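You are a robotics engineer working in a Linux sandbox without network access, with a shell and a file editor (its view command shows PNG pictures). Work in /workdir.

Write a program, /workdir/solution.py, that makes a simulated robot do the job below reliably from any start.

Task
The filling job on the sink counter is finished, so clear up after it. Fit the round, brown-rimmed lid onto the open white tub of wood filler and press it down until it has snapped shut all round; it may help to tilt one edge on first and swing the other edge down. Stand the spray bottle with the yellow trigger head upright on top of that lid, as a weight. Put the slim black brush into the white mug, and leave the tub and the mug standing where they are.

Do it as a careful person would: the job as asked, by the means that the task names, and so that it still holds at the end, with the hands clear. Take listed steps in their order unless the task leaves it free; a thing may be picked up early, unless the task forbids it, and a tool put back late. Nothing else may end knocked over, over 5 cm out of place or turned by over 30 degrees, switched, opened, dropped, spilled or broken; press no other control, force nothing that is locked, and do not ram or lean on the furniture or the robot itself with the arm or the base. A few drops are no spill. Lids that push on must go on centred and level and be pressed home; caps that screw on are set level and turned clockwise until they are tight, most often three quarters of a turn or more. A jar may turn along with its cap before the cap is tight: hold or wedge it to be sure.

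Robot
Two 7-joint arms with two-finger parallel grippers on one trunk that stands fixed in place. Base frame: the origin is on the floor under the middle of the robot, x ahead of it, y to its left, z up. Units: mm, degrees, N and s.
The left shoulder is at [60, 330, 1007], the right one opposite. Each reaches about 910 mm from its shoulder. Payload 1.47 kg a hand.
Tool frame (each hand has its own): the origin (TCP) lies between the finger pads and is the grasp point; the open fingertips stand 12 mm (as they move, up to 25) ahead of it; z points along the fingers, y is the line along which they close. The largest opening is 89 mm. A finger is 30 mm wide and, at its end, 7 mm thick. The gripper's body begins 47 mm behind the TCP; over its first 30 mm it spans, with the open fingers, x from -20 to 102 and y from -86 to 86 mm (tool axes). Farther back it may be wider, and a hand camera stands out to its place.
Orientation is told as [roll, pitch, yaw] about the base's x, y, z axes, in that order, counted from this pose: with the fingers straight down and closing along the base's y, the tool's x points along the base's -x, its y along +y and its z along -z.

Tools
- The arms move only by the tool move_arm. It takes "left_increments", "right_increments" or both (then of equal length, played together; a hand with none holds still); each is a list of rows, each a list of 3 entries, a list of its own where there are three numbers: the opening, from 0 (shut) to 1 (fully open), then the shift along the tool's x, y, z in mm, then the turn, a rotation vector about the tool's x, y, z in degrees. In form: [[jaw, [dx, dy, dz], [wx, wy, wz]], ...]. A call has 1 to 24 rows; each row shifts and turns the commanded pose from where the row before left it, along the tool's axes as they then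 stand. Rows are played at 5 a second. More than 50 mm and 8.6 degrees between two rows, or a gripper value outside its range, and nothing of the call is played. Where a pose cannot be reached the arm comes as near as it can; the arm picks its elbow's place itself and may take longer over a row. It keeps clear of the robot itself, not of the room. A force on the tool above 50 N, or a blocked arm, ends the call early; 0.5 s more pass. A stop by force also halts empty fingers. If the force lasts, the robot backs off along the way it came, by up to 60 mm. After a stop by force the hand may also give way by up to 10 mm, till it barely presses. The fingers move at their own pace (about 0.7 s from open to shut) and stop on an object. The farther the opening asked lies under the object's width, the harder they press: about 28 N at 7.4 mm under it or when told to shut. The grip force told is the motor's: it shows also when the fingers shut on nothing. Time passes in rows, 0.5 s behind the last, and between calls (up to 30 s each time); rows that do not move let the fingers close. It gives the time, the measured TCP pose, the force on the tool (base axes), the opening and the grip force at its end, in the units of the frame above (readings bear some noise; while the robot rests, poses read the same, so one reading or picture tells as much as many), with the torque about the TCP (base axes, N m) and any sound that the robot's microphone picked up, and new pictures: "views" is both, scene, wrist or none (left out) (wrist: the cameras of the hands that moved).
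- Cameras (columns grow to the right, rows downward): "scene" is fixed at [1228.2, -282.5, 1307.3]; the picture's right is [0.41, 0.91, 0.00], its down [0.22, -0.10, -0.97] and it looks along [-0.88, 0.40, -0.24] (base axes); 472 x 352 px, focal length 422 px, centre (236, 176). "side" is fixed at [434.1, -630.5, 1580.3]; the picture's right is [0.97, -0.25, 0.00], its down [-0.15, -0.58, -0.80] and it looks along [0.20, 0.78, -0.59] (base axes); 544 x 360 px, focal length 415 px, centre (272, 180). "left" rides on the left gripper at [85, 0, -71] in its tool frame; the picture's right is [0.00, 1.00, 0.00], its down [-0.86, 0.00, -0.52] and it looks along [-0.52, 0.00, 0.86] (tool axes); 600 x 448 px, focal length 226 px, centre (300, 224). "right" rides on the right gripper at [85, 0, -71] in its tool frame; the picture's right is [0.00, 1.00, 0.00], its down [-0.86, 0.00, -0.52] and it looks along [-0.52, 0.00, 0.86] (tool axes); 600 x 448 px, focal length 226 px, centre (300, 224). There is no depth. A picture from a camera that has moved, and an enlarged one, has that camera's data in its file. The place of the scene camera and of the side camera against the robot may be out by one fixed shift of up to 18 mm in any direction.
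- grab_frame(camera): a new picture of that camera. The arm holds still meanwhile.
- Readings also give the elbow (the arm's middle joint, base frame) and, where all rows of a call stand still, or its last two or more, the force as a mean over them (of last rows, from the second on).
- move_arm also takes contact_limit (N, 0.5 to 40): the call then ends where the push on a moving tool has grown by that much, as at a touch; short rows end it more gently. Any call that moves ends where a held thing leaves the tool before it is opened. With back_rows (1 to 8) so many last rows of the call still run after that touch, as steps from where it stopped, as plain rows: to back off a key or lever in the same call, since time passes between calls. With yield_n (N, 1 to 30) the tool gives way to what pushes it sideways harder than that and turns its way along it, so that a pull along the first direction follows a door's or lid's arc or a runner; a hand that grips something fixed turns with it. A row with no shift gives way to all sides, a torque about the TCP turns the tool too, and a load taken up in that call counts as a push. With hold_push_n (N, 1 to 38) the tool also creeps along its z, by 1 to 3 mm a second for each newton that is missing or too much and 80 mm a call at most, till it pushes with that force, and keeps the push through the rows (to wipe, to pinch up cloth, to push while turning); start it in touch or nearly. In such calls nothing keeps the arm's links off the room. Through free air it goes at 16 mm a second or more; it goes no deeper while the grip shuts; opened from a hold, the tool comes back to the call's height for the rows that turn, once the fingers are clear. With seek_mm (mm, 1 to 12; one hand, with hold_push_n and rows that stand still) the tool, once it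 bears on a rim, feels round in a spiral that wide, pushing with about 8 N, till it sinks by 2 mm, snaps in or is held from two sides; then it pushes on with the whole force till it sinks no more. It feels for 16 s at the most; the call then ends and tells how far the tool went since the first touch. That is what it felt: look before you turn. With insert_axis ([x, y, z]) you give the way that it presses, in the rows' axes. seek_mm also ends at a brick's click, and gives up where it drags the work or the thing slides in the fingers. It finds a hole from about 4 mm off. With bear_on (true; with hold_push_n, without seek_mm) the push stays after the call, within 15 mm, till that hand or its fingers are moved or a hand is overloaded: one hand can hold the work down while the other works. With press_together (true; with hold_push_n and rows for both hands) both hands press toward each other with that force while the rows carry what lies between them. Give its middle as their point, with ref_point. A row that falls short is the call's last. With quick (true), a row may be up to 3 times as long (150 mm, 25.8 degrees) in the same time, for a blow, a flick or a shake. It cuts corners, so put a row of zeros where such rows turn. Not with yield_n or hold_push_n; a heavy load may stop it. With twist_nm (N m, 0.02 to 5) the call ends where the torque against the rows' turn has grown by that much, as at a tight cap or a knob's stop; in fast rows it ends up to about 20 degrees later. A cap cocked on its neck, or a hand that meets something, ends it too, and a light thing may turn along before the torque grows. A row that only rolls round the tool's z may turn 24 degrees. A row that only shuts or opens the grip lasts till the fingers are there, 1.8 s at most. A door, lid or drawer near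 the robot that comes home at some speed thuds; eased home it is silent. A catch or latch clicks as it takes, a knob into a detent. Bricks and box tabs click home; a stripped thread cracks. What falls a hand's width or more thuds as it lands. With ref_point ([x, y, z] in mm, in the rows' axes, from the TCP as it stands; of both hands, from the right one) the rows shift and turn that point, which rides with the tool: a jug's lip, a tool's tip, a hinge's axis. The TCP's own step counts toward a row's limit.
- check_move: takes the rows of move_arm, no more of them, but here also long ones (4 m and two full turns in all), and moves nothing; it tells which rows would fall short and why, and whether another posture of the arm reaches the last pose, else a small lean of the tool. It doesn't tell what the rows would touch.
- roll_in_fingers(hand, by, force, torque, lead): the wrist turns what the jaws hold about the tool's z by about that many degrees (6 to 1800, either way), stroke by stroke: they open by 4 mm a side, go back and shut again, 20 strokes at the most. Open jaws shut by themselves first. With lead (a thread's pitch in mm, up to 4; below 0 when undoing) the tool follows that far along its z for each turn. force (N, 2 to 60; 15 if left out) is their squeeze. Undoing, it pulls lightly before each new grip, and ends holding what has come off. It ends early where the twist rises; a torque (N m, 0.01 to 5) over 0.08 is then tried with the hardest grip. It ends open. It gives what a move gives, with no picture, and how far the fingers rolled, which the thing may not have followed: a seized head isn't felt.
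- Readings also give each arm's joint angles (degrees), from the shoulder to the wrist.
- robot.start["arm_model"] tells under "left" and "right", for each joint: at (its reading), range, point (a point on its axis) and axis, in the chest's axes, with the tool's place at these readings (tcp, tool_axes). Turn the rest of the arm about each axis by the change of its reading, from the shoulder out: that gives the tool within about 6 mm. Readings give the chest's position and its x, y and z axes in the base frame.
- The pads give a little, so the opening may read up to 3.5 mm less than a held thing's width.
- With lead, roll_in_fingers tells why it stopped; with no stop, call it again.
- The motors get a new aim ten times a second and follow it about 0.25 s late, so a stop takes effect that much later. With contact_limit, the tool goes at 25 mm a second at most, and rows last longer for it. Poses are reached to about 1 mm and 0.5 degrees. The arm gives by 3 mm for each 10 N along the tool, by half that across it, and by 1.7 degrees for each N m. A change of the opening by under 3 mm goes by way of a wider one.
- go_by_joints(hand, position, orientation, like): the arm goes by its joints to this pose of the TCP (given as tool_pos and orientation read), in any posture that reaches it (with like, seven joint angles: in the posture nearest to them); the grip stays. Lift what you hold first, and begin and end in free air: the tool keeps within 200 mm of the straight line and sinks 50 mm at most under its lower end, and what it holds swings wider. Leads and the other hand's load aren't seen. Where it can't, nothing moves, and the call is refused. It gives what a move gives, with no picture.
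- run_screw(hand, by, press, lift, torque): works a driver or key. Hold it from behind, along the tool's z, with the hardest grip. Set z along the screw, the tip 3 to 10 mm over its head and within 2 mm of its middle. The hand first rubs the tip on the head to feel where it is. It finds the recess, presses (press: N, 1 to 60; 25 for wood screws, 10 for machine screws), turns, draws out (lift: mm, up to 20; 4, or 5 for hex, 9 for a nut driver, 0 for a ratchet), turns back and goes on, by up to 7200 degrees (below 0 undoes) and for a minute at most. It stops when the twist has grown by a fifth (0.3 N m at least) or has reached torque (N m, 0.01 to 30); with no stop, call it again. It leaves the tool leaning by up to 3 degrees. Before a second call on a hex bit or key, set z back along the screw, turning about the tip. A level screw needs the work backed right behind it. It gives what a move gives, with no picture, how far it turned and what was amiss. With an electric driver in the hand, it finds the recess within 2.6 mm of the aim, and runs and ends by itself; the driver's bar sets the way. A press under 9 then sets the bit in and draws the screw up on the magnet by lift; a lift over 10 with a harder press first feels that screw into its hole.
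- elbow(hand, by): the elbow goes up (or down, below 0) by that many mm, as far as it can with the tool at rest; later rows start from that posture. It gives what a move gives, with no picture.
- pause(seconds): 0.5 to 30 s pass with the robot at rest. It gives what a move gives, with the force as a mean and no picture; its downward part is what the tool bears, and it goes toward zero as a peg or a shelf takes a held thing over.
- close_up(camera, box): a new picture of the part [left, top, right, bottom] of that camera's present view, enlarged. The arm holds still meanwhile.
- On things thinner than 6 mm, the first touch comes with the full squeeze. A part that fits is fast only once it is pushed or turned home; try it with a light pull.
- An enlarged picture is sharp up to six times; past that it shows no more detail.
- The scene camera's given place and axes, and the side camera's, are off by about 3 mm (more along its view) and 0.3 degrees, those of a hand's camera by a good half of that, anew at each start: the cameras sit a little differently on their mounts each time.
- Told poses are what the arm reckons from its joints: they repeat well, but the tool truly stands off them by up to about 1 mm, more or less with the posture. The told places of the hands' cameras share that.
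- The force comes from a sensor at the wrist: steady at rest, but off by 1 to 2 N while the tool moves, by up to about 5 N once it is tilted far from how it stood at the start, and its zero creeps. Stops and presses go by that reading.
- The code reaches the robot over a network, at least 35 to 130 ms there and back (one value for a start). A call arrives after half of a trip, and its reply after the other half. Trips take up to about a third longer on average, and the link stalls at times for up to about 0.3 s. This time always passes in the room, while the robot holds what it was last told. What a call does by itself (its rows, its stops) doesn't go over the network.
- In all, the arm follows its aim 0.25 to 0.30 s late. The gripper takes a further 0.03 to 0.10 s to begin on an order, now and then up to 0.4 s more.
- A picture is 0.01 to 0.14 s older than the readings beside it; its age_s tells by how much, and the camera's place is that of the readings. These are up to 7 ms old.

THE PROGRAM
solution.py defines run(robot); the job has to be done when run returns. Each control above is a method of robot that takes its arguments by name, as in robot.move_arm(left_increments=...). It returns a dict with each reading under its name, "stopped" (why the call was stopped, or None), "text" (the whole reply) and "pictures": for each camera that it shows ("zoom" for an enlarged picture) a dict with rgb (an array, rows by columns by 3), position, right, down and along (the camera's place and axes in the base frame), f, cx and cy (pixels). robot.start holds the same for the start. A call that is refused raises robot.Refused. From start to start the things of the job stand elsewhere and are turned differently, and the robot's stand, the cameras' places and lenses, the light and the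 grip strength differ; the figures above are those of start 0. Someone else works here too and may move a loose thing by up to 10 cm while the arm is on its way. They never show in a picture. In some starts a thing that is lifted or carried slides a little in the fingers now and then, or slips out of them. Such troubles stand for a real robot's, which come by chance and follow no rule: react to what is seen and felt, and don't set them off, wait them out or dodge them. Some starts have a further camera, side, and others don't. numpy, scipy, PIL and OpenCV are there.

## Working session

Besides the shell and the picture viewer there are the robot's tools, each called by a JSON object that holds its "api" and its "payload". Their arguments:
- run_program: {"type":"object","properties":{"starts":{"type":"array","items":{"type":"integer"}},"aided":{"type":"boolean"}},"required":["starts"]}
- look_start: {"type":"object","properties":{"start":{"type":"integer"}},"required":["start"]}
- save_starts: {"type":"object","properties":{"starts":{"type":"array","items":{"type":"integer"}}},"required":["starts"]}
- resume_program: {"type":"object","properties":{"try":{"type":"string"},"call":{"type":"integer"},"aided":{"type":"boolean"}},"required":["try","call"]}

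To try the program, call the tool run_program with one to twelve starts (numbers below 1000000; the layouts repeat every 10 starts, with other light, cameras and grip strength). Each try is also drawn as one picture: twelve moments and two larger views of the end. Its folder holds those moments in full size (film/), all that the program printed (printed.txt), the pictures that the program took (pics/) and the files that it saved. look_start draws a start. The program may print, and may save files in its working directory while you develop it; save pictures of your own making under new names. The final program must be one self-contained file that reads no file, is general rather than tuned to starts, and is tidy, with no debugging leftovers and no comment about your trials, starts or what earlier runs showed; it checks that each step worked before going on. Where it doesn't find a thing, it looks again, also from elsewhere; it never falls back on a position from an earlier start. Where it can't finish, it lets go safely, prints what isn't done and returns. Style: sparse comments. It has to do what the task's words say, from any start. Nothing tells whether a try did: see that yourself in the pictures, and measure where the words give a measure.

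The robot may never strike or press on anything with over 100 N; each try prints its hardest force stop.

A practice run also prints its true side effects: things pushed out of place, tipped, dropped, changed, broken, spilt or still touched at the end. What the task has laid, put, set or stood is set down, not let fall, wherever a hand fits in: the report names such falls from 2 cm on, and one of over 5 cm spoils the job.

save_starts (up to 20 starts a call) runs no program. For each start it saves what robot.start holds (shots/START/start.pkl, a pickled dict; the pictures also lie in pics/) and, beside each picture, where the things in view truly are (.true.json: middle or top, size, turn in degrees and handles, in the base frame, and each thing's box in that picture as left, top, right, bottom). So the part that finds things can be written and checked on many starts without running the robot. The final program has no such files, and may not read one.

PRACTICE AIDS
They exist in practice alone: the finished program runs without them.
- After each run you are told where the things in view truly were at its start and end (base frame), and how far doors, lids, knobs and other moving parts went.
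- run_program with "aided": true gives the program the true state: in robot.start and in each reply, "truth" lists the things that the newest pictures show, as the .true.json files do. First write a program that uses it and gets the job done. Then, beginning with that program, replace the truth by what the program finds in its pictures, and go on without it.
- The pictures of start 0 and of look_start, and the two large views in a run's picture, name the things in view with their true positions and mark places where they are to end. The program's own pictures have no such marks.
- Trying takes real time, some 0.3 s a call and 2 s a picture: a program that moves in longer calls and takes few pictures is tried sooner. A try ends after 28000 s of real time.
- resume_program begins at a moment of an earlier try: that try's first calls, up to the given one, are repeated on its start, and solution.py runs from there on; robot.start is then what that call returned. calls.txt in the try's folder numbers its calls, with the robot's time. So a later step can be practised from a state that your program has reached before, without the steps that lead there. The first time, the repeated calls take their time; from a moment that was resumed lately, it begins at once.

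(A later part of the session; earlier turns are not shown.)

```bash
cd /workdir && ls && wc -l src/*.py && cat src/a_geom.py src/b_room.py
```

```text
__pycache__
arg.json
build.sh
devlib.py
devworld.py
lib.py
mont.py
pics
roommap.py
runs
shots
solution.py
src
start0
t_counter.py
t_pinch.py
tools_truth.py
vis.py
  163 src/a_geom.py
   73 src/b_room.py
  138 src/c_vision.py
  259 src/d_motion.py
  633 total
"""Clear up the sink counter: lid onto the tub, spray bottle onto the lid, brush into the mug."""
import functools
import itertools
import math

import cv2
import numpy as np
from scipy import ndimage, optimize
from scipy.spatial.transform import Rotation

HANDS = ("right", "left")
UP = np.array([0.0, 0.0, 1.0])
TOOL_DOWN = np.diag([-1.0, 1.0, -1.0])
CAMERA_PLACE = np.array([85.0, 0.0, -71.0])
CAMERA_AXES = np.array([[0.0, 1.0, 0.0], [-0.856, 0.0, -0.517], [-0.517, 0.0, 0.856]])

# Sizes in mm.
LID_R, LID_H, LABEL_R = 59.0, 9.5, 41.0
TUB_R, TUB_H = 55.0, 89.0
MUG_R, MUG_H = 42.0, 80.0
BOTTLE_R, BOTTLE_H = 42.0, 297.0
BRUSH_L, BRUSH_R = 147.0, 5.0
MAX_OPENING = 89.0


class Failed(Exception):
    """A step did not work out."""


# ---------------------------------------------------------------- geometry

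def unit(v):
    v = np.asarray(v, float)
    return v / np.linalg.norm(v, axis=-1, keepdims=True)


def length(v):
    return float(np.linalg.norm(v))


def at(xy, z):
    return np.array([xy[0], xy[1], z], float)


def heading(degrees):
    return np.array([math.cos(math.radians(degrees)), math.sin(math.radians(degrees)), 0.0])


def azimuth(v):
    return math.degrees(math.atan2(v[1], v[0]))


def turn(axis, degrees):
    return Rotation.from_rotvec(unit(axis) * math.radians(degrees)).as_matrix()


def tool_axes(z, x):
    z = unit(z)
    x = unit(x - z * np.dot(x, z))
    return np.stack([x, np.cross(z, x), z], 1)


def angle_between(ra, rb):
    return math.degrees(Rotation.from_matrix(ra.T @ rb).magnitude())


def between(a, b, step, degrees):
    """Poses on the straight way from pose a (left out) to pose b."""
    spin = Rotation.from_matrix(a[1].T @ b[1]).as_rotvec()
    n = max(1, math.ceil(length(b[0] - a[0]) / step), math.ceil(math.degrees(length(spin)) / degrees))
    return [(a[0] + (b[0] - a[0]) * i / n, a[1] @ Rotation.from_rotvec(spin * i / n).as_matrix())
            for i in range(1, n + 1)]


def tip_reach(opening):
    """How far the fingertips stand ahead of the TCP."""
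    return float(np.interp(opening, [0, 22, 44, 67, 89], [24.8, 25.3, 23.9, 19.9, 12.7]))


def box_points(lo, hi, spacing):
    axes = [np.linspace(a, b, max(2, math.ceil((b - a) / spacing) + 1)) for a, b in zip(lo, hi)]
    grid = np.stack(np.meshgrid(*axes), -1).reshape(-1, 3)
    return grid[(np.isclose(grid, lo) | np.isclose(grid, hi)).any(1)]


@functools.lru_cache(None)
def hand_points(opening):
    """Points on the hand's body and on its fingers, in the tool frame."""
    half, tip = opening / 2, tip_reach(opening)
    body = [box_points((-26, -54, -75), (30, 54, -42), 22), box_points((-34, -55, -150), (37, 55, -95), 36),
            box_points((-56, -20, -117), (-36, 20, -74), 45), box_points((76, -19, -98), (112, 19, -60), 20),
            [[55, 0, -110]]]
    fingers = []
    for side in (-1, 1):
        flip = np.array([1, side, 1])
        body.append(box_points((-7, half + 12, tip - 76), (7, 54 + 0.38 * opening, tip - 62), 25) * flip)
        body.append(box_points((-14, half, tip - 60), (14, half + 18, tip - 38), 30) * flip)
        fingers.append(box_points((-15, half, tip - 32), (15, half + 14, tip - 13), 20) * flip)
        fingers.append(box_points((-15, half, tip - 0.1), (15, half + 7, tip), 15)[::2] * flip)
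    return np.vstack(body), np.vstack(fingers)


def spin_matrices(axis, angles):
    k = np.cross(np.eye(3), axis)
    return np.eye(3) + np.sin(angles)[:, None, None] * k + (1 - np.cos(angles))[:, None, None] * (k @ k)


class Chain:
    """Kinematics of one arm, for many postures at once (radians)."""

    RADII = np.array([68, 62, 62, 66, 58, 56, 54, 66, 42, 42, 46])

    def __init__(self, start, hand):
        model = start["arm_model"][hand]
        origin, axes = np.array(start["chest position"]), np.array(start["chest axes"])
        self.zero = np.radians(model["at"])
        self.low, self.high = np.radians(model["range"]).T
        self.points = origin + np.array(model["point"]) @ axes
        self.axes = unit(np.array(model["axis"]) @ axes)
        self.tcp = origin + np.array(model["tcp"]) @ axes
        self.tool = Rotation.from_matrix((np.array(model["tool_axes"]) @ axes).T).as_matrix()
        self.shoulder = self.points[0]
        self.low[3] = math.radians(28)  # the elbow is straight a little below this

    def seeds(self, random, count):
        middle, spread = np.radians([[0, 10, 0, 90, 0, 45, 0], [90, 45, 70, 30, 160, 100, 160]])
        return middle + spread * random.uniform(-1, 1, (count, 7))

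    def forward(self, q):
        rot, shift = np.broadcast_to(np.eye(3), (len(q), 3, 3)), np.zeros((len(q), 3))
        points, axes = [], []
        for i in range(7):
            points.append(rot @ self.points[i] + shift)
            axes.append(rot @ self.axes[i])
            rot = rot @ spin_matrices(self.axes[i], q[:, i] - self.zero[i])
            shift = points[-1] - rot @ self.points[i]
        return rot @ self.tcp + shift, rot @ self.tool, np.stack(points, 1), np.stack(axes, 1)

    def solve(self, q, pos, rot, steps):
        """Least joint motion from the postures q to the poses; gives postures and which got there."""
        for step in range(steps + 1):
            tcp, tool, points, axes = self.forward(q)
            error = np.hstack([(pos - tcp) / 300, Rotation.from_matrix(rot @ tool.transpose(0, 2, 1)).as_rotvec()])
            size = np.linalg.norm(error, axis=1)
            if step == steps or size.max() < 0.001:
                return q, size < 0.006
            jac = np.concatenate([np.cross(axes, tcp[:, None] - points) / 300, axes], 2)
            error *= np.minimum(1, 0.5 / np.maximum(size, 1e-9))[:, None]
            gain = np.linalg.solve(jac.transpose(0, 2, 1) @ jac + 0.002 * np.eye(6), error[..., None])
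            q = np.clip(q + (jac @ gain)[..., 0], self.low + 0.03, self.high - 0.03)

    def slack(self, q):
        return np.degrees(np.minimum(q - self.low, self.high - q).min(-1))

    def balls(self, q):
        """Centres of balls (RADII) that cover the links, and the tool's poses."""
        tcp, tool, points, axes = self.forward(q)
        shoulder, upper, elbow, wrist = points[:, 1], points[:, 2], points[:, 3], points[:, 5]
        bend = wrist + axes[:, 4] * np.sum((elbow - wrist) * axes[:, 4], 1, keepdims=True)
        centres = [shoulder, shoulder * 0.6 + upper * 0.4, shoulder * 0.25 + upper * 0.75, elbow]
        centres += [bend + (wrist - bend) * t for t in (0.2, 0.47, 0.74, 1.0)]
        centres += [tcp - tool[:, :, 2] * back for back in (175, 210, 250)]
        return np.stack(centres, 1), tcp, tool


class Counter:
    """The sink counter; u runs along the wall and v towards it, from the corner of the slanting front edge."""

    EDGE = heading(125.2)
    INWARD = heading(35.2)
    EDGE_LENGTH, LEFT_END, SINK_U, SINK_V, WALL_V = 615.0, -355.0, 85.0, 33.0, 578.0

    def __init__(self, corner, degrees):
        self.corner, self.degrees = np.array(corner, float), degrees
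        self.top = self.corner[2]
        self.axes = turn(UP, degrees)
        self.edge, self.inward = self.axes @ self.EDGE, self.axes @ self.INWARD

    def local(self, points):
        return (points - self.corner) @ self.axes

    def inset(self, points):
        """How far inside the front edge."""
        return (points - self.corner) @ self.inward

    def margin(self, points):
        """How far inside the outline of the flat top."""
        u, v, _ = np.moveaxis(self.local(points), -1, 0)
        return np.min([self.inset(points), v, u - self.LEFT_END, self.SINK_U - u, self.WALL_V - v], 0)

    def top_distance(self, points):
        u, v, h = np.moveaxis(self.local(points), -1, 0)
        outside = np.max([-self.inset(points) - 6 * (h < -4), -v - 6, self.LEFT_END - u], 0)
        return np.minimum(corner_distance(outside, h), corner_distance(np.maximum(self.SINK_U - u, -v), h - 9))

    def wall_distance(self, points):
        u, v, h = np.moveaxis(self.local(points), -1, 0)
        jamb = corner_distance(u - self.LEFT_END - 20, self.WALL_V - 35 - v)
        tap = corner_distance(np.maximum(270 - u, 320 - v), h - 170)
        return np.min([self.WALL_V - v, jamb, tap], 0)


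def corner_distance(a, b):
    """Signed distance from the region where both a and b are negative."""
    return np.hypot(np.maximum(a, 0), np.maximum(b, 0)) + np.minimum(np.maximum(a, b), 0)


class Room:
    """The counter and the things on it, each by the middle of its foot."""

    SHAPES = {"lid": [(LID_R, 0, LID_H)], "tub": [(TUB_R, 0, TUB_H)], "mug": [(MUG_R + 2, 0, MUG_H), (76, 0, 70)],
              "bottle": [(BOTTLE_R, 0, 172), (26, 172, 225), (46, 225, BOTTLE_H)]}

    def __init__(self):
        self.counter = None
        self.things = {}
        self.brush_axis = None

    def thing_distance(self, name, points):
        offset = points - self.things[name]
        if name == "brush":
            along = np.clip(offset @ self.brush_axis, -BRUSH_L / 2, BRUSH_L / 2)
            return np.linalg.norm(offset - along[..., None] * self.brush_axis, axis=-1) - 2 * BRUSH_R
        out, h = np.hypot(offset[..., 0], offset[..., 1]), offset[..., 2]
        return np.min([corner_distance(out - r, np.maximum(low - h, h - high)) for r, low, high in self.SHAPES[name]], 0)

    def distance(self, points, skip=()):
        x, y, z = np.moveaxis(points, -1, 0)
        found = [np.hypot(x + 135, y) - 35, corner_distance(x - 170, z - 750),
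                 corner_distance(np.hypot(x - 60, np.abs(y) - 330) - 65, z - 980)]
        if self.counter:
            found.append(self.counter.wall_distance(points))
            if "counter" not in skip:
                found.append(self.counter.top_distance(points))
        found += [self.thing_distance(name, points) for name in self.things if name not in skip]
        return np.min(found, 0)
```

```bash
cd /workdir && cat src/c_vision.py src/d_motion.py
```

```text
# ---------------------------------------------------------------- vision

class View:
    """A picture as log brightness, redness and yellowness, with its camera."""

    def __init__(self, picture, on_hand, opening=MAX_OPENING):
        self.picture, self.on_hand = picture, on_hand
        self.eye = np.asarray(picture["position"], float)
        self.axes = np.array([picture["right"], picture["down"], picture["along"]], float)
        self.f, self.centre = picture["f"], np.array([picture["cx"], picture["cy"]], float)
        red, green, blue = np.moveaxis(np.log(picture["rgb"].astype(np.float32) + 6), -1, 0)
        self.image = np.dstack([(red + green + blue) / 3, red - green, green - blue])
        self.size = np.array(self.image.shape[1::-1])
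        self.free = np.ones(self.image.shape[:2], np.float32)
        if on_hand:
            self.blank_hand(opening)

    def blank_hand(self, opening):
        half, tip = opening / 2, tip_reach(opening)
        parts = [box_points((-30, -56, -70), (33, 56, -39), 200)]
        for flip in ([1, 1, 1], [1, -1, 1]):
            parts.append(box_points((-17, half - 2, tip - 45), (17, half + 16, tip + 2), 200) * flip)
            parts.append(np.vstack([box_points((-17, half - 2, tip - 60), (17, half + 20, tip - 32), 200),
                                    box_points((-9, 40, -75), (9, 58 + 0.38 * opening, tip - 60), 200)]) * flip)
        for part in parts:
            seen = (part - CAMERA_PLACE) @ CAMERA_AXES.T
            pixels = seen[:, :2] / np.maximum(seen[:, 2:], 5) * self.f + self.centre
            cv2.fillConvexPoly(self.free, cv2.convexHull(pixels.astype(np.int32)), 0)

    def pixels(self, points):
        seen = (points - self.eye) @ self.axes.T
        depth = seen[..., 2:]
        return np.where(depth > 10, seen[..., :2] / np.maximum(depth, 10) * self.f + self.centre, -1e4)

    def rays(self, pixels):
        flat = (np.asarray(pixels, float) - self.centre) / self.f
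        return unit(flat @ self.axes[:2] + self.axes[2])

    def scale(self, point):
        """Pixels a millimetre."""
        return self.f / max(10.0, (point - self.eye) @ self.axes[2])

    def sample(self, points, blur=0.0):
        """Features at a 2-D array of points, and where they are in view."""
        image = cv2.GaussianBlur(self.image, (0, 0), blur) if blur > 0.4 else self.image
        where = (self.pixels(points) - 0.5).astype(np.float32)
        values = cv2.remap(image, where, None, cv2.INTER_LINEAR, borderMode=cv2.BORDER_REPLICATE)
        return values, cv2.remap(self.free, where, None, cv2.INTER_NEAREST)

    def plan(self, middle, reach, cell):
        """The level plane through middle as seen from above: features, where in view, and the places."""
        steps = np.arange(-round(reach / cell), round(reach / cell) + 1) * cell
        places = middle + np.stack([*np.meshgrid(steps, steps, indexing="ij"), np.zeros((len(steps),) * 2)], -1)
        return *self.sample(places, 0.45 * cell * self.scale(middle)), places


def counter_lines():
    """Points on the counter's edges, the way across in which they get lighter, and their weights."""
    lines = [(Counter.EDGE * 10, Counter.EDGE * (Counter.EDGE_LENGTH - 10), Counter.INWARD, 1.0),
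             (at((Counter.SINK_U + 4, 50), 0), at((Counter.SINK_U + 4, 560), 0), heading(0), 0.8),
             (at((Counter.SINK_U - 3, 50), 0), at((Counter.SINK_U - 3, 560), 0), heading(180), 0.5),
             (at((110, Counter.SINK_V + 2), 0), at((400, Counter.SINK_V + 2), 0), heading(90), 0.5)]
    points, normals = [], []
    for a, b, normal, weight in lines:
        n = round(length(b - a) / 12)
        points.append(np.linspace(a, b, n))
        normals.append(np.tile(normal * weight, (n, 1)))
    return np.vstack(points)[:, :2], np.vstack(normals)[:, :2]


def slope_map(views, middle, reach, cell, blur):
    """Mean over the views of the clipped brightness slope on the plane."""
    total, count = 0.0, 0.5
    for view in views:
        values, seen, _ = view.plan(middle, reach, cell)
        slope = np.dstack(np.gradient(cv2.GaussianBlur(values[..., 0], (0, 0), blur / cell))) * blur / cell
        slope /= np.linalg.norm(slope, axis=2, keepdims=True) + 0.06
        seen = cv2.erode(seen, np.ones((7, 7)))[..., None]
        total, count = total + slope * seen, count + seen
    return total / np.sqrt(count)


def find_counter(views, middle, things):
    """Search for the counter's edges in the plane through middle, such that it bears the things."""
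    points, normals = counter_lines()
    cell, reach = 5.0, 900.0
    slopes = slope_map(views, middle, reach, cell, 5.0)
    n, span = round(reach / cell), 130
    steps = np.arange(-span, span + 1) * cell
    corners = middle + np.stack([*np.meshgrid(steps, steps, indexing="ij"), np.zeros((len(steps),) * 2)], -1)
    slopes = np.pad(slopes, ((span, span), (span, span), (0, 0))).astype(np.float32)
    best = (-np.inf, None)
    for degrees in np.arange(-180, 180, 1.0):
        probe = Counter(np.zeros(3), degrees)
        allowed = probe.inset(-corners) < -150
        if not allowed.any():
            continue
        for thing in things:
            allowed &= probe.margin(thing - corners) > -10
        if not allowed.any():
            continue
        rows, columns = np.nonzero(allowed)
        spin = probe.axes[:2, :2]
        shifts = np.round(points @ spin.T / cell).astype(int) + n
        found = slopes[rows[:, None] + shifts[:, 0], columns[:, None] + shifts[:, 1]]
        scores = np.einsum("ijk,jk->i", found, normals @ spin.T)
        i = scores.argmax()
        if scores[i] > best[0]:
            best = (scores[i], Counter(corners[rows[i], columns[i]], degrees))
    return best[1], best[0] / len(points)


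def fit_counter(views, counter):
    """Refine the counter's place on sharper edges."""
    points, normals = counter_lines()
    middle, reach, cell = counter.corner + counter.axes @ [0, 280, 0], 520.0, 1.5
    pivot = np.array([-80.0, 200.0])
    for blur, span in ((4.0, 8.0), (2.0, 3.0)):
        slopes = slope_map(views, middle, reach, cell, blur)

        def moved(x):
            spin = turn(UP, counter.degrees + x[2] / 5)
            return Counter(counter.corner + (counter.axes - spin) @ at(pivot, 0) + at(x, 0), counter.degrees + x[2] / 5)

        def misfit(x):
            trial = moved(x)
            spin = trial.axes[:2, :2]
            index = ((points @ spin.T + (trial.corner - middle)[:2]) / cell + round(reach / cell)).T
            found = np.stack([ndimage.map_coordinates(slopes[..., k], index, order=1) for k in (0, 1)], 1)
            return -np.sum(found * (normals @ spin.T)) / len(points)

        start = min(itertools.product(np.linspace(-span, span, 5), repeat=3), key=lambda x: misfit(np.array(x)))
        simplex = np.array(start) + np.vstack([np.zeros(3), np.eye(3) * 1.5])
        fit = optimize.minimize(misfit, start, method="Nelder-Mead", options={"initial_simplex": simplex, "xatol": 0.1})
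        counter = moved(fit.x)
    return counter, -fit.fun


# ---------------------------------------------------------------- motion

class Stop:
    """A pose on a way, with the opening, the load and the things it may touch on the way to it."""

    def __init__(self, pos, rot, opening, touch=(), load=None):
        self.pose, self.opening, self.touch, self.load = (pos, rot), opening, tuple(touch), load


class Load:
    """A held thing, as points in the tool frame."""

    def __init__(self, name, points, pose):
        self.name, self.points = name, (points - pose[0]) @ pose[1]


class Way:
    """One way to do a step: its stops, a cost, and whatever the step wants to keep with it."""

    def __init__(self, arm, stops, cost=0.0, **notes):
        self.arm, self.stops, self.cost, self.posture = arm, stops, cost, None
        self.__dict__.update(notes)


class Arm:
    def __init__(self, robot, room, hand):
        self.robot, self.room, self.hand = robot, room, hand
        self.chain = Chain(robot.start, hand)
        self.other = self.load = None
        self.random = np.random.default_rng(0)
        self.read(robot.start)
        self.aim, self.asked = (self.pos, self.rot), min(self.opening, MAX_OPENING)

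    def read(self, reply):
        self.reply = reply
        self.pos = np.array(reply[self.hand + "_tool_pos"], float)
        self.rot = Rotation.from_euler("xyz", reply[self.hand + "_orientation"], degrees=True).as_matrix() @ TOOL_DOWN
        self.force = np.array(reply[self.hand + "_ft_force"], float)
        self.opening = reply[self.hand + "_opening"]
        self.posture = np.radians(reply[self.hand + "_joint angles"])
        return reply

    # Clearance

    def bulk(self):
        """Balls that cover this arm, its hand and its load as they stand."""
        centres = self.chain.balls(self.posture[None])[0][0]
        extra = np.array([[0, 0, -115], [0, 0, -65], [0, 0, 0], [92, 0, -78]])
        radii = [70, 60 + 0.35 * self.opening, 28 + 0.4 * self.opening, 32]
        if self.load:
            extra = np.vstack([extra, self.load.points[::3]])
            radii += [20] * len(self.load.points[::3])
        return np.vstack([centres, self.pos + extra @ self.rot.T]), np.concatenate([Chain.RADII, radii])

    def other_distance(self, points):
        centres, radii = self.other.bulk()
        flat = points.reshape(-1, 3)
        squares = (flat ** 2).sum(1)[:, None] - 2 * flat @ centres.T + (centres ** 2).sum(1)
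        return (np.sqrt(np.maximum(squares, 0)) - radii).min(1).reshape(points.shape[:-1]) - 10

    def hand_clearance(self, pos, rot, opening, touch=(), load=None):
        held = (load.name,) if load else ()
        body, fingers = hand_points(round(opening))
        parts = [(body, held), (fingers, touch + held)] + ([(load.points, touch + held)] if load else [])
        least = np.full(len(pos), np.inf)
        for points, skip in parts:
            placed = pos[:, None] + points @ rot.transpose(0, 2, 1)
            least = np.minimum(least, self.room.distance(placed, skip).min(1))
            least = np.minimum(least, self.other_distance(placed[:, ::3]).min(1))
        return least

    def link_clearance(self, q, load=None):
        centres, tcp, tool = self.chain.balls(q)
        outer, radii = centres[:, 3:], Chain.RADII[3:]
        skip = (load.name,) if load else ()
        least = (np.minimum(self.room.distance(outer, skip), self.other_distance(outer)) - radii).min(1)
        hand = tcp[:, None] + np.array([[0, 0, -250], [0, 0, -100], [0, 0, -10], [92, 0, -78]]) @ tool.transpose(0, 2, 1)
        gaps = np.linalg.norm(hand[:, :, None] - centres[:, None, :4], axis=3) - Chain.RADII[:4]
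        least = np.minimum(least, (gaps - np.array([60, 70, 50, 35])[:, None]).min((1, 2)))
        fold = np.linalg.norm(hand[:, 1:, None] - centres[:, None, 4:6], axis=3) - Chain.RADII[4:6]
        return np.minimum(least, (fold - np.array([62, 50, 35])[:, None]).min((1, 2)))

    def clearance(self, q):
        """Room around the whole arm as it is now equipped, in these postures."""
        tcp, tool = self.chain.forward(q)[:2]
        return np.minimum(self.link_clearance(q, self.load) + 15,
                          self.hand_clearance(tcp, tool, max(self.asked, self.opening), (), self.load))

    # Planning

    def trace(self, stops):
        """The poses along the stops, and the hand's least clearance on them."""
        poses, least = [], np.inf
        for before, stop in zip([None] + stops, stops):
            part = between(before.pose, stop.pose, 30, 10) if before else [stop.pose]
            pos, rot = (np.array(column) for column in zip(*part))
            least = min(least, self.hand_clearance(pos, rot, stop.opening, stop.touch, stop.load).min())
            poses += part
        return poses, least

    def rate(self, ways, from_here):
        """Give each way its best first posture and a worth; -inf where the arm cannot follow it."""
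        seeds = self.posture[None] if from_here else np.vstack([self.posture, self.chain.seeds(self.random, 11)])
        owner = np.repeat(np.arange(len(ways)), len(seeds))
        longest = max(len(way.poses) for way in ways)
        padded = [way.poses + way.poses[-1:] * (longest - len(way.poses)) for way in ways]
        pos = np.array([[pose[0] for pose in poses] for poses in padded])
        rot = np.array([[pose[1] for pose in poses] for poses in padded])
        q, fine = self.chain.solve(np.tile(seeds, (len(ways), 1)), pos[owner, 0], rot[owner, 0], 30)
        first, room, slack = q, np.full(len(q), 40.0), np.full(len(q), 25.0)
        held = next((stop.load for stop in ways[0].stops if stop.load), None)
        for i in range(longest):
            q, first, owner, room, slack = (a[fine] for a in (q, first, owner, room, slack))
            if not len(q):
                break
            before = q
            q, fine = self.chain.solve(q, pos[owner, i], rot[owner, i], 5)
            room, slack = np.minimum(room, self.link_clearance(q, held)), np.minimum(slack, self.chain.slack(q))
            fine &= (room > 0) & (slack > 2) & (np.abs(q - before).max(1) < 0.6)
        for way in ways:
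            way.worth = -np.inf
        for i in np.nonzero(fine[:len(q)])[0]:
            way = ways[owner[i]]
            worth = way.merit + 0.5 * room[i] + 0.8 * slack[i] - 1.5 * length(first[i] - self.posture)
            if worth > way.worth:
                way.worth, way.posture = worth, first[i]

    def route(self, goal):
        """Postures to pass on a free way to the goal, or None."""
        start = self.posture
        near = np.minimum(self.clearance(np.array([start, goal])) - 3, 30)

        def free(path):
            q = np.vstack([np.linspace(a, b, math.ceil(np.abs(b - a).max() / 0.06) + 1) for a, b in zip(path, path[1:])])
            need = np.minimum(near[0] + 40 * np.abs(q - start).max(1), near[1] + 40 * np.abs(q - goal).max(1))
            need = np.minimum(need, 30)
            return all((self.clearance(q[part]) >= need[part]).all() for part in (slice(None, None, 6), slice(None)))

        def backed(q):
            tcp, tool = self.chain.forward(np.tile(q, (24, 1)))[:2]
            shift = self.random.uniform(0, 1, (24, 3)) * [160, 220, 150]
            home = unit(at(self.chain.shoulder - tcp[0], 0))
            tcp = tcp - tool[:, :, 2] * shift[:, :1] + UP * shift[:, 1:2] + home * shift[:, 2:]
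            moved, fine = self.chain.solve(np.tile(q, (24, 1)), tcp, tool, 12)
            return [p for p in moved[fine] if free([q, p])] + [q]

        if free([start, goal]):
            return [goal]
        outs, ins = backed(start), backed(goal)
        for spread in (0.0, 0.3, 0.6, 1.0):
            paths = []
            for _ in range(60):
                a, b = outs[self.random.integers(len(outs))], ins[self.random.integers(len(ins))]
                via = np.clip((a + b) / 2 + self.random.normal(0, spread, 7), self.chain.low + 0.1, self.chain.high - 0.1)
                paths.append([start, a, via, b, goal] if spread else [start, a, b, goal])
            for path in sorted(paths, key=lambda path: np.linalg.norm(np.diff(path, axis=0), axis=1).sum()):
                if free(path):
                    return path[1:]
        return None

    # Acting

    def travel(self, path, pose):
        """Go through the postures, in hops short enough to keep to the planned way, and end at the pose."""
        hops = []
        for a, b in zip([self.posture] + path, path):
            hops += list(np.linspace(a, b, math.ceil(np.abs(b - a).max() / 0.9) + 1)[1:])
        for hop in hops:
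            pos, rot = (part[0] for part in self.chain.forward(hop[None])[:2])
            angles = Rotation.from_matrix(rot @ TOOL_DOWN).as_euler("xyz", degrees=True)
            try:
                reply = self.read(self.robot.go_by_joints(hand=self.hand, position=pos.tolist(),
                                                          orientation=angles.tolist(), like=np.degrees(hop).tolist()))
            except self.robot.Refused:
                tcp, tool = self.chain.forward(np.linspace(self.posture, hop, 8)[1:])[:2]
                self.move(*zip(tcp, tool))
                continue
            self.aim = (pos, rot)
            if reply["stopped"] or length(self.pos - pos) > 5:
                self.aim = (self.pos, self.rot)
                raise Failed(f"the {self.hand} arm was stopped on its way")
        if length(self.aim[0] - pose[0]) > 0.7 or angle_between(self.aim[1], pose[1]) > 0.3:
            self.move(pose)

    def play(self, poses, step, degrees, **options):
        """Send the hand along the poses; tells whether it went all the way."""
        way = []
        for pose in poses:
            way += between(way[-1] if way else self.aim, pose, step, degrees)
        for i in range(0, len(way), 24):
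            part = [self.aim] + way[i:i + 24]
            rows = [[self.asked / MAX_OPENING, (a[1].T @ (b[0] - a[0])).tolist(),
                     Rotation.from_matrix(a[1].T @ b[1]).as_rotvec(degrees=True).tolist()] for a, b in zip(part, part[1:])]
            reply = self.read(self.robot.move_arm(**{self.hand + "_increments": rows}, **options))
            if reply["stopped"] or "out of reach" in reply["text"] or length(self.pos - part[-1][0]) > 40:
                self.aim = (self.pos, self.rot)
                return False
            self.aim = part[-1]
        return True

    def move(self, *poses, step=30, degrees=7):
        if not self.play(poses, step, degrees):
            raise Failed(f"the {self.hand} hand did not get there ({self.reply['stopped'] or 'out of reach'})")

    def shift(self, by, step=30):
        self.move((self.aim[0] + by, self.aim[1]), step=step)

    def feel(self, by, limit=2.0, step=1.5):
        """Shift until something is met; tells whether it was."""
        start, rot = self.aim
        if self.play([(start + by, rot)], step, 5, contact_limit=limit):
            return False
        if not self.reply["stopped"]:
            raise Failed(f"the {self.hand} hand is at the end of its reach")
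        self.aim = (start + unit(by) * (unit(by) @ (self.pos - start)), rot)
        return True

    def grip(self, opening):
        self.asked = float(opening)
        self.play([self.aim], 1, 1)
        return self.opening

    def weigh(self):
        """The steady force on the tool."""
        reply = self.read(self.robot.pause(seconds=0.6))
        return np.array(reply.get(self.hand + "_mean force", self.force), float)


def best_ways(ways, need=6.0, from_here=False):
    """The ways that are free and within reach, best first."""
    for way in ways:
        way.poses, clearance = way.arm.trace(way.stops)
        way.merit = min(clearance, 25) * 1.5 - way.cost if clearance >= need else -np.inf
    ways = sorted((way for way in ways if way.merit > -np.inf), key=lambda way: -way.merit)
    good = []
    for i in range(0, len(ways), 60):
        for arm in {way.arm.hand: way.arm for way in ways[i:i + 60]}.values():
            arm.rate([way for way in ways[i:i + 60] if way.arm is arm], from_here)
        good += [way for way in ways[i:i + 60] if way.worth > -np.inf]
        if len(good) > 5 and max(way.worth for way in good) > ways[i:i + 60][-1].merit + 28:
            break
    return sorted(good, key=lambda way: -way.worth)


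def begin(ways, what, need=6.0):
    """Take the best way that can be got to, and go to its first stop."""
    for way in best_ways(ways, need)[:8]:
        arm, first = way.arm, way.stops[0]
        asked, arm.asked = arm.asked, arm.asked if arm.load else max(arm.asked, first.opening)
        path = arm.route(way.posture)
        arm.asked = asked
        if path:
            if not arm.load and abs(arm.asked - first.opening) > 1:
                arm.grip(first.opening)
            arm.travel(path, first.pose)
            return way
    raise Failed(f"no free way to {what}")
```

```bash
cd /workdir && cat devworld.py && cat runs/009_start7/solution.py && cat solution.py && cat tools_truth.py vis.py mont.py build.sh; ls runs
```

```text
from lib import *
CORN={0:(435,-319),1:(432,-385),2:(405,-359),3:(400,-355),4:(94,-535),5:(403,-356),6:(403,-354),7:(470,-357),8:(372,-390),9:(401,-356)}
BOT={0:(662,207),1:(617,182),2:(611,188),3:(572,175),4:(615,-320),5:(624,175),6:(630,169),7:(695,175),8:(590,138),9:(578,181)}
NAMES={'lid':'lid','tub':'wood filler tub','mug':'enamel mug','bottle':'spray bottle of green cleaner','brush':'black detail brush'}
def set_truth(room,T):
    for k,n in NAMES.items():
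        if n in T:
            room.things[k]=at(T[n]['centre'],T[n]['foot_top_z'][0])
            if k=='brush': room.brush_axis=heading(T[n]['yaw']); room.things[k][2]+=5
def make(robot,T):
    room=Room(); b=np.array(T[NAMES['bottle']]['centre'][:2])
    k=min(BOT,key=lambda k:length(b-BOT[k]))
    room.counter=Counter(at(CORN[k],945),-90.2 if k==4 else -45.2); set_truth(room,T)
    arms=[Arm(robot,room,h) for h in HANDS]; arms[0].other,arms[1].other=arms[1],arms[0]
    return room,arms
class Fake:
    def __init__(s,start): s.start=start
def park(arm):
    sg=1 if arm.hand=='left' else -1
    q,ok=arm.chain.solve(arm.posture[None],np.array([200,sg*480,1300.]),turn(UP,sg*30)@TOOL_DOWN,30)
    arm.posture=q[0]; p,R=arm.chain.forward(q)[:2]; arm.pos,arm.rot=p[0],R[0]; arm.aim=(p[0],R[0])
import devlib
np.set_printoptions(precision=1,suppress=True)
def tr(reply): return {t['name']:t for t in reply['truth']}
def ring(c,r,n=12): return np.array([c+heading(a)*r for a in np.arange(0,360,360/n)])
def snap(robot,P,r,label,cams=('scene','side'),names=('lid','tub')):
    for c in cams:
        if c in robot.start['pictures']:
            pic=robot.start['pictures'][c]; u=devlib.proj(pic,P); H,W=pic['rgb'].shape[:2]; s=pic['f']*r/((np.asarray(P)-pic['position'])@pic['along'])
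            sx=min(s*W/H,W/2); sy=sx*H/W
            cx=np.clip(u[0],sx,W-sx); cy=np.clip(u[1],sy,H-sy)
            rep=robot.close_up(camera=c,box=[int(cx-sx),int(cy-sy),int(cx+sx),int(cy+sy)])
    T=tr(rep)
    print(label,[(n,T[NAMES[n]]['centre'],T[NAMES[n]]['tilt'],T[NAMES[n]]['foot_top_z']) for n in names if NAMES[n] in T])
    return T
def extra(rep):
    return [l for l in rep['text'].split('\n') if not l.startswith(('left_','right_','clock','chest','left joints','right joints'))]
def rest(arm):
    sg=1 if arm.hand=='left' else -1
    begin([Way(arm,[Stop(np.array([x,sg*y,1300.]),turn(UP,sg*yaw)@TOOL_DOWN,arm.asked)]) for x in (200,280) for y in (330,420,500) for yaw in (0,30)],'rest',25)
def tip_ways(arms,points,lift=35,touch=('lid',)):
    ways=[]
    for arm in arms:
        out=unit(at(points[0]-arm.chain.shoulder,0))
        for lean in (0,15,30):
            for yaw in range(-90,91,30):
                R=turn(np.cross(UP,out),-lean)@turn(UP,azimuth(out)+yaw)@TOOL_DOWN
                low=max(np.array([[x,y,24.8] for x in(-15,15) for y in (-7,7)])@-R[2]); off=-R[:,2]*24.8; off[2]=low
                st=[Stop(points[0]+off+UP*lift,R,0)]+[Stop(p+off,R,0,touch) for p in points]+[Stop(points[-1]+off+UP*lift,R,0,touch)]
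                ways.append(Way(arm,st,lean*.3+abs(yaw)*.03,off=off))
    return ways
import sys
sys.path.insert(0,'/workdir')
from devworld import *
def run(robot):
    room,arms=make(robot,tr(robot.start)); C=room.counter; a,b=arms
    rest(b)
    lid=room.things['lid']; tub=room.things['tub']
    spot=C.corner+C.edge*((lid-C.corner)@C.edge)+C.inward*20
    for k in range(4):
        lid=room.things['lid']
        if length(spot-lid)<3: break
        top=UP*9.4+C.inward*12
        w=begin(tip_ways([a],[lid+top,spot+top]),'drag')
        a.shift(-UP*28); print(a.feel(-UP*15),a.pos,w.stops[1].pose[0]); a.shift(-UP*5.5); print(a.force)
        a.shift(spot-lid,step=6); print(a.force); a.shift(UP*40)
        set_truth(room,snap(robot,spot,100,'dragged',('scene',)))
    spot=room.things['lid']
    ways=[]
    for side in (-1,1):
      for al in (-30,-15,0):
            z=turn(UP,al)@C.inward; R=tool_axes(z,np.cross(UP,z)*side)
            g=z
            p=spot-g*(LID_R-11)-z*25+UP*5.2
            load=Load('lid',np.vstack([ring(spot,59),ring(spot+UP*9,59)]),(p,R))
            up=UP*130+C.inward*40
            tilt=turn(np.cross(UP,g),15)
            st=[Stop(p-g*35,R,30),Stop(p,R,30,('lid',)),Stop(p+UP*30,R,10,('counter',),load),Stop(p+up,R,10,(),load),Stop(tub+UP*130+(p-spot),R,10,(),load),Stop(tub+UP*100+tilt@(p-spot),tilt@R,10,('tub',),load)]
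            ways.append(Way(a,st,g=g,p=p,R=R))
    w=begin(ways,'pinch'); g,p,R=w.g,w.p,w.R; print(g,np.degrees(a.posture))
    a.move(w.stops[1].pose,step=8); print(a.force)
    print(a.grip(0),a.force,a.reply['right_grasp_force']); snap(robot,spot,100,'pinched'); robot.grab_frame(camera='right')
    a.move(w.stops[2].pose,step=8); a.move(w.stops[3].pose,w.stops[4].pose,step=20); print(a.opening,a.force)
    snap(robot,tub+UP*100,100,'over'); robot.grab_frame(camera='right')
    hinge=spot+g*55+UP*8; rim=tub+UP*89+g*55
    def pose(deg,over,high):
        t=turn(np.cross(UP,g),deg); return rim+g*over+UP*high+t@(p-hinge),t@R
    a.move(pose(18,5,25),step=10,degrees=4); a.move(pose(18,5,10),step=5); print(a.weigh(),a.reply['right_moment'])
    for h in (6,4,2,0,-2):
        a.move(pose(18,5,h),step=2); print(h,a.weigh(),a.reply['right_moment'],a.opening)
    snap(robot,tub+UP*100,100,'hooked')
    for o in (3,1,0,-1,-2):
        a.move(pose(18,o,1),step=2); print(o,a.weigh(),a.reply['right_moment'],a.opening)
    a.move(pose(18,0.5,1))
    for d in (15,13,11):
        a.move(pose(d,0.5,1),degrees=1); print(d,a.weigh(),a.reply['right_moment'],a.opening)
    snap(robot,tub+UP*100,100,'swung')
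    a.shift(UP*2); print(a.grip(17),a.force); snap(robot,tub+UP*100,100,'opened',('scene',))
    a.shift(-a.aim[1][:,2]*25,step=3); print(extra(a.reply)); snap(robot,tub+UP*100,100,'released')
    a.shift(-g*20+UP*50)
    room.things['lid']=tub+UP*85
    w=begin(tip_ways([a],[tub+UP*94],touch=('lid','tub')),'press')
    a.shift(-UP*20); print(a.feel(-UP*25),a.pos-w.off-tub)
    for k in range(8):
        a.shift(-UP*3.5,step=1.5); print(a.pos-w.off-tub,a.force,extra(a.reply))
    snap(robot,tub+UP*100,100,'pressing')
    a.shift(UP*70); snap(robot,tub+UP*100,100,'pressed')
import sys,pickle,json
sys.path.insert(0,'/workdir')
from devworld import *
def run(robot):
    print([k for k in robot.start if not k.startswith(('left','right'))])
    S=pickle.load(open('/workdir/shots/7/start.pkl','rb'))
    lat,alo=json.load(open('/workdir/arg.json'))
    robot.start.setdefault('arm_model',S['arm_model']); robot.start['pictures']=S['pictures']
    for k in S: robot.start.setdefault(k,S[k])
    if len(json.dumps(robot.start['right_tool_pos'])): robot.start.update({k:v for k,v in robot.pause(seconds=.5).items() if k not in('pictures',)})
    T={t['name']:t for t in json.load(open('/workdir/shots/7/pics/000_scene.true.json'))['things']}
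    room,arms=make(robot,T); C=room.counter; a,b=arms; a.asked=0
    tub=room.things['tub']; p,R=a.aim; g=unit(at(R[:,2],0)); spot=p+g*(25+48)-UP*5.2
    hinge=spot+g*55+UP*5; rim=tub+UP*89+g*55+np.cross(UP,g)*lat+g*alo
    def pose(deg,over,high):
        t=turn(np.cross(UP,g),deg); return rim+g*over+UP*high+t@(p-hinge),t@R
    a.move(pose(20,8,22),step=10,degrees=4); a.move(pose(20,8,-1),step=3); print(a.force,a.reply['right_moment'])
    a.move(pose(20,1.5,0.5),step=1.5); print(a.force,a.reply['right_moment'])
    a.move(pose(10,1,0.5),degrees=1.5); print(a.force,a.reply['right_moment'])
    snap(robot,tub+UP*100,100,'swung',('side',))
    a.shift(UP*2); a.grip(17)
    a.shift(-a.aim[1][:,2]*25,step=3); print(extra(a.reply)); T=snap(robot,tub+UP*100,100,'released',('side',))
    a.shift(-g*20+UP*50); set_truth(room,T); tub=room.things['tub']
    w=begin(tip_ways([a],[tub+UP*94],touch=('lid','tub')),'press')
    a.shift(-UP*25)
    for off in ([0,0,0],[35,0,0],[0,35,0],[-35,0,0],[0,-35,0]):
        a.move((tub+UP*101+off+w.off,a.aim[1])); a.feel(-UP*15); h0=(a.pos-w.off-tub)[2]
        a.shift(-UP*24,step=2.5); print(off,round(h0,1),a.pos-w.off-tub,a.force,extra(a.reply)); a.shift(UP*32)
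    a.shift(UP*70); snap(robot,tub+UP*100,100,'pressed',('side',))
import json,glob,pickle,numpy as np
def truth(s):
    T={}
    for f in sorted(glob.glob(f'shots/{s}/pics/*.true.json')):
        for t in json.load(open(f))['things']:
            T.setdefault(t['name'],t)
    return T
def start(s): return pickle.load(open(f'shots/{s}/start.pkl','rb'))
import numpy as np, cv2, json
from PIL import Image
from devlib import proj
def load(path):
    path=path[:-4] if path.endswith('.png') else path
    d=json.load(open(path+'.json'))
    p={k:(np.array(v) if isinstance(v,list) else v) for k,v in d.items()}
    p['rgb']=np.array(Image.open(path+'.png').convert('RGB')); return p
def ortho(pic,z,x0,x1,y0,y1,res=1.0,grid=True):
    xs=np.arange(x1,x0,-res); ys=np.arange(y1,y0,-res)
    X,Y=np.meshgrid(xs,ys,indexing='ij')
    uv=proj(pic,np.stack([X,Y,np.full_like(X,z)],-1)).astype(np.float32)-0.5
    im=cv2.remap(pic['rgb'],uv[...,0],uv[...,1],cv2.INTER_CUBIC)
    if grid:
        for x in range(int(np.ceil(x0/100)*100),int(x1),100):
            r=int((x1-x)/res); cv2.line(im,(0,r),(im.shape[1],r),(0,255,255),1); cv2.putText(im,str(x),(2,r-2),0,.4,(255,255,0))
        for y in range(int(np.ceil(y0/100)*100),int(y1),100):
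            c=int((y1-y)/res); cv2.line(im,(c,0),(c,im.shape[0]),(0,255,255),1); cv2.putText(im,str(y),(c+2,12),0,.4,(255,255,0))
    return im
def save(im,name='/workdir/pics/m.png'): Image.fromarray(im).save(name)
import sys
from PIL import Image, ImageDraw
import os
def mont(files,out,cols=4,w=None):
    ims=[Image.open(f).convert('RGB') for f in files]
    W=w or max(i.width for i in ims)
    ims=[i.resize((W,int(i.height*W/i.width)),Image.LANCZOS) if w else i for i in ims]
    H=max(i.height for i in ims)
    cols=min(cols,len(ims))
    M=Image.new('RGB',(W*cols,H*((len(ims)+cols-1)//cols)))
    for k,i in enumerate(ims):
        ImageDraw.Draw(i).text((3,3),'/'.join(files[k].split('/')[-3::2]),fill=(255,255,0))
        M.paste(i,((k%cols)*W,(k//cols)*H))
    M.save(out)
if __name__=='__main__':
    cols=int(sys.argv[1]); w=int(sys.argv[2]) or None
    mont(sys.argv[3:],'/workdir/pics/m.png',cols,w)
#!/bin/bash
cd /workdir; cat src/[a-y]_*.py > lib.py
002_start3
003_start3
004_start7
005_start7
006_start7
007_start12
007_start7
008_start7
009_start7
010_start7
```

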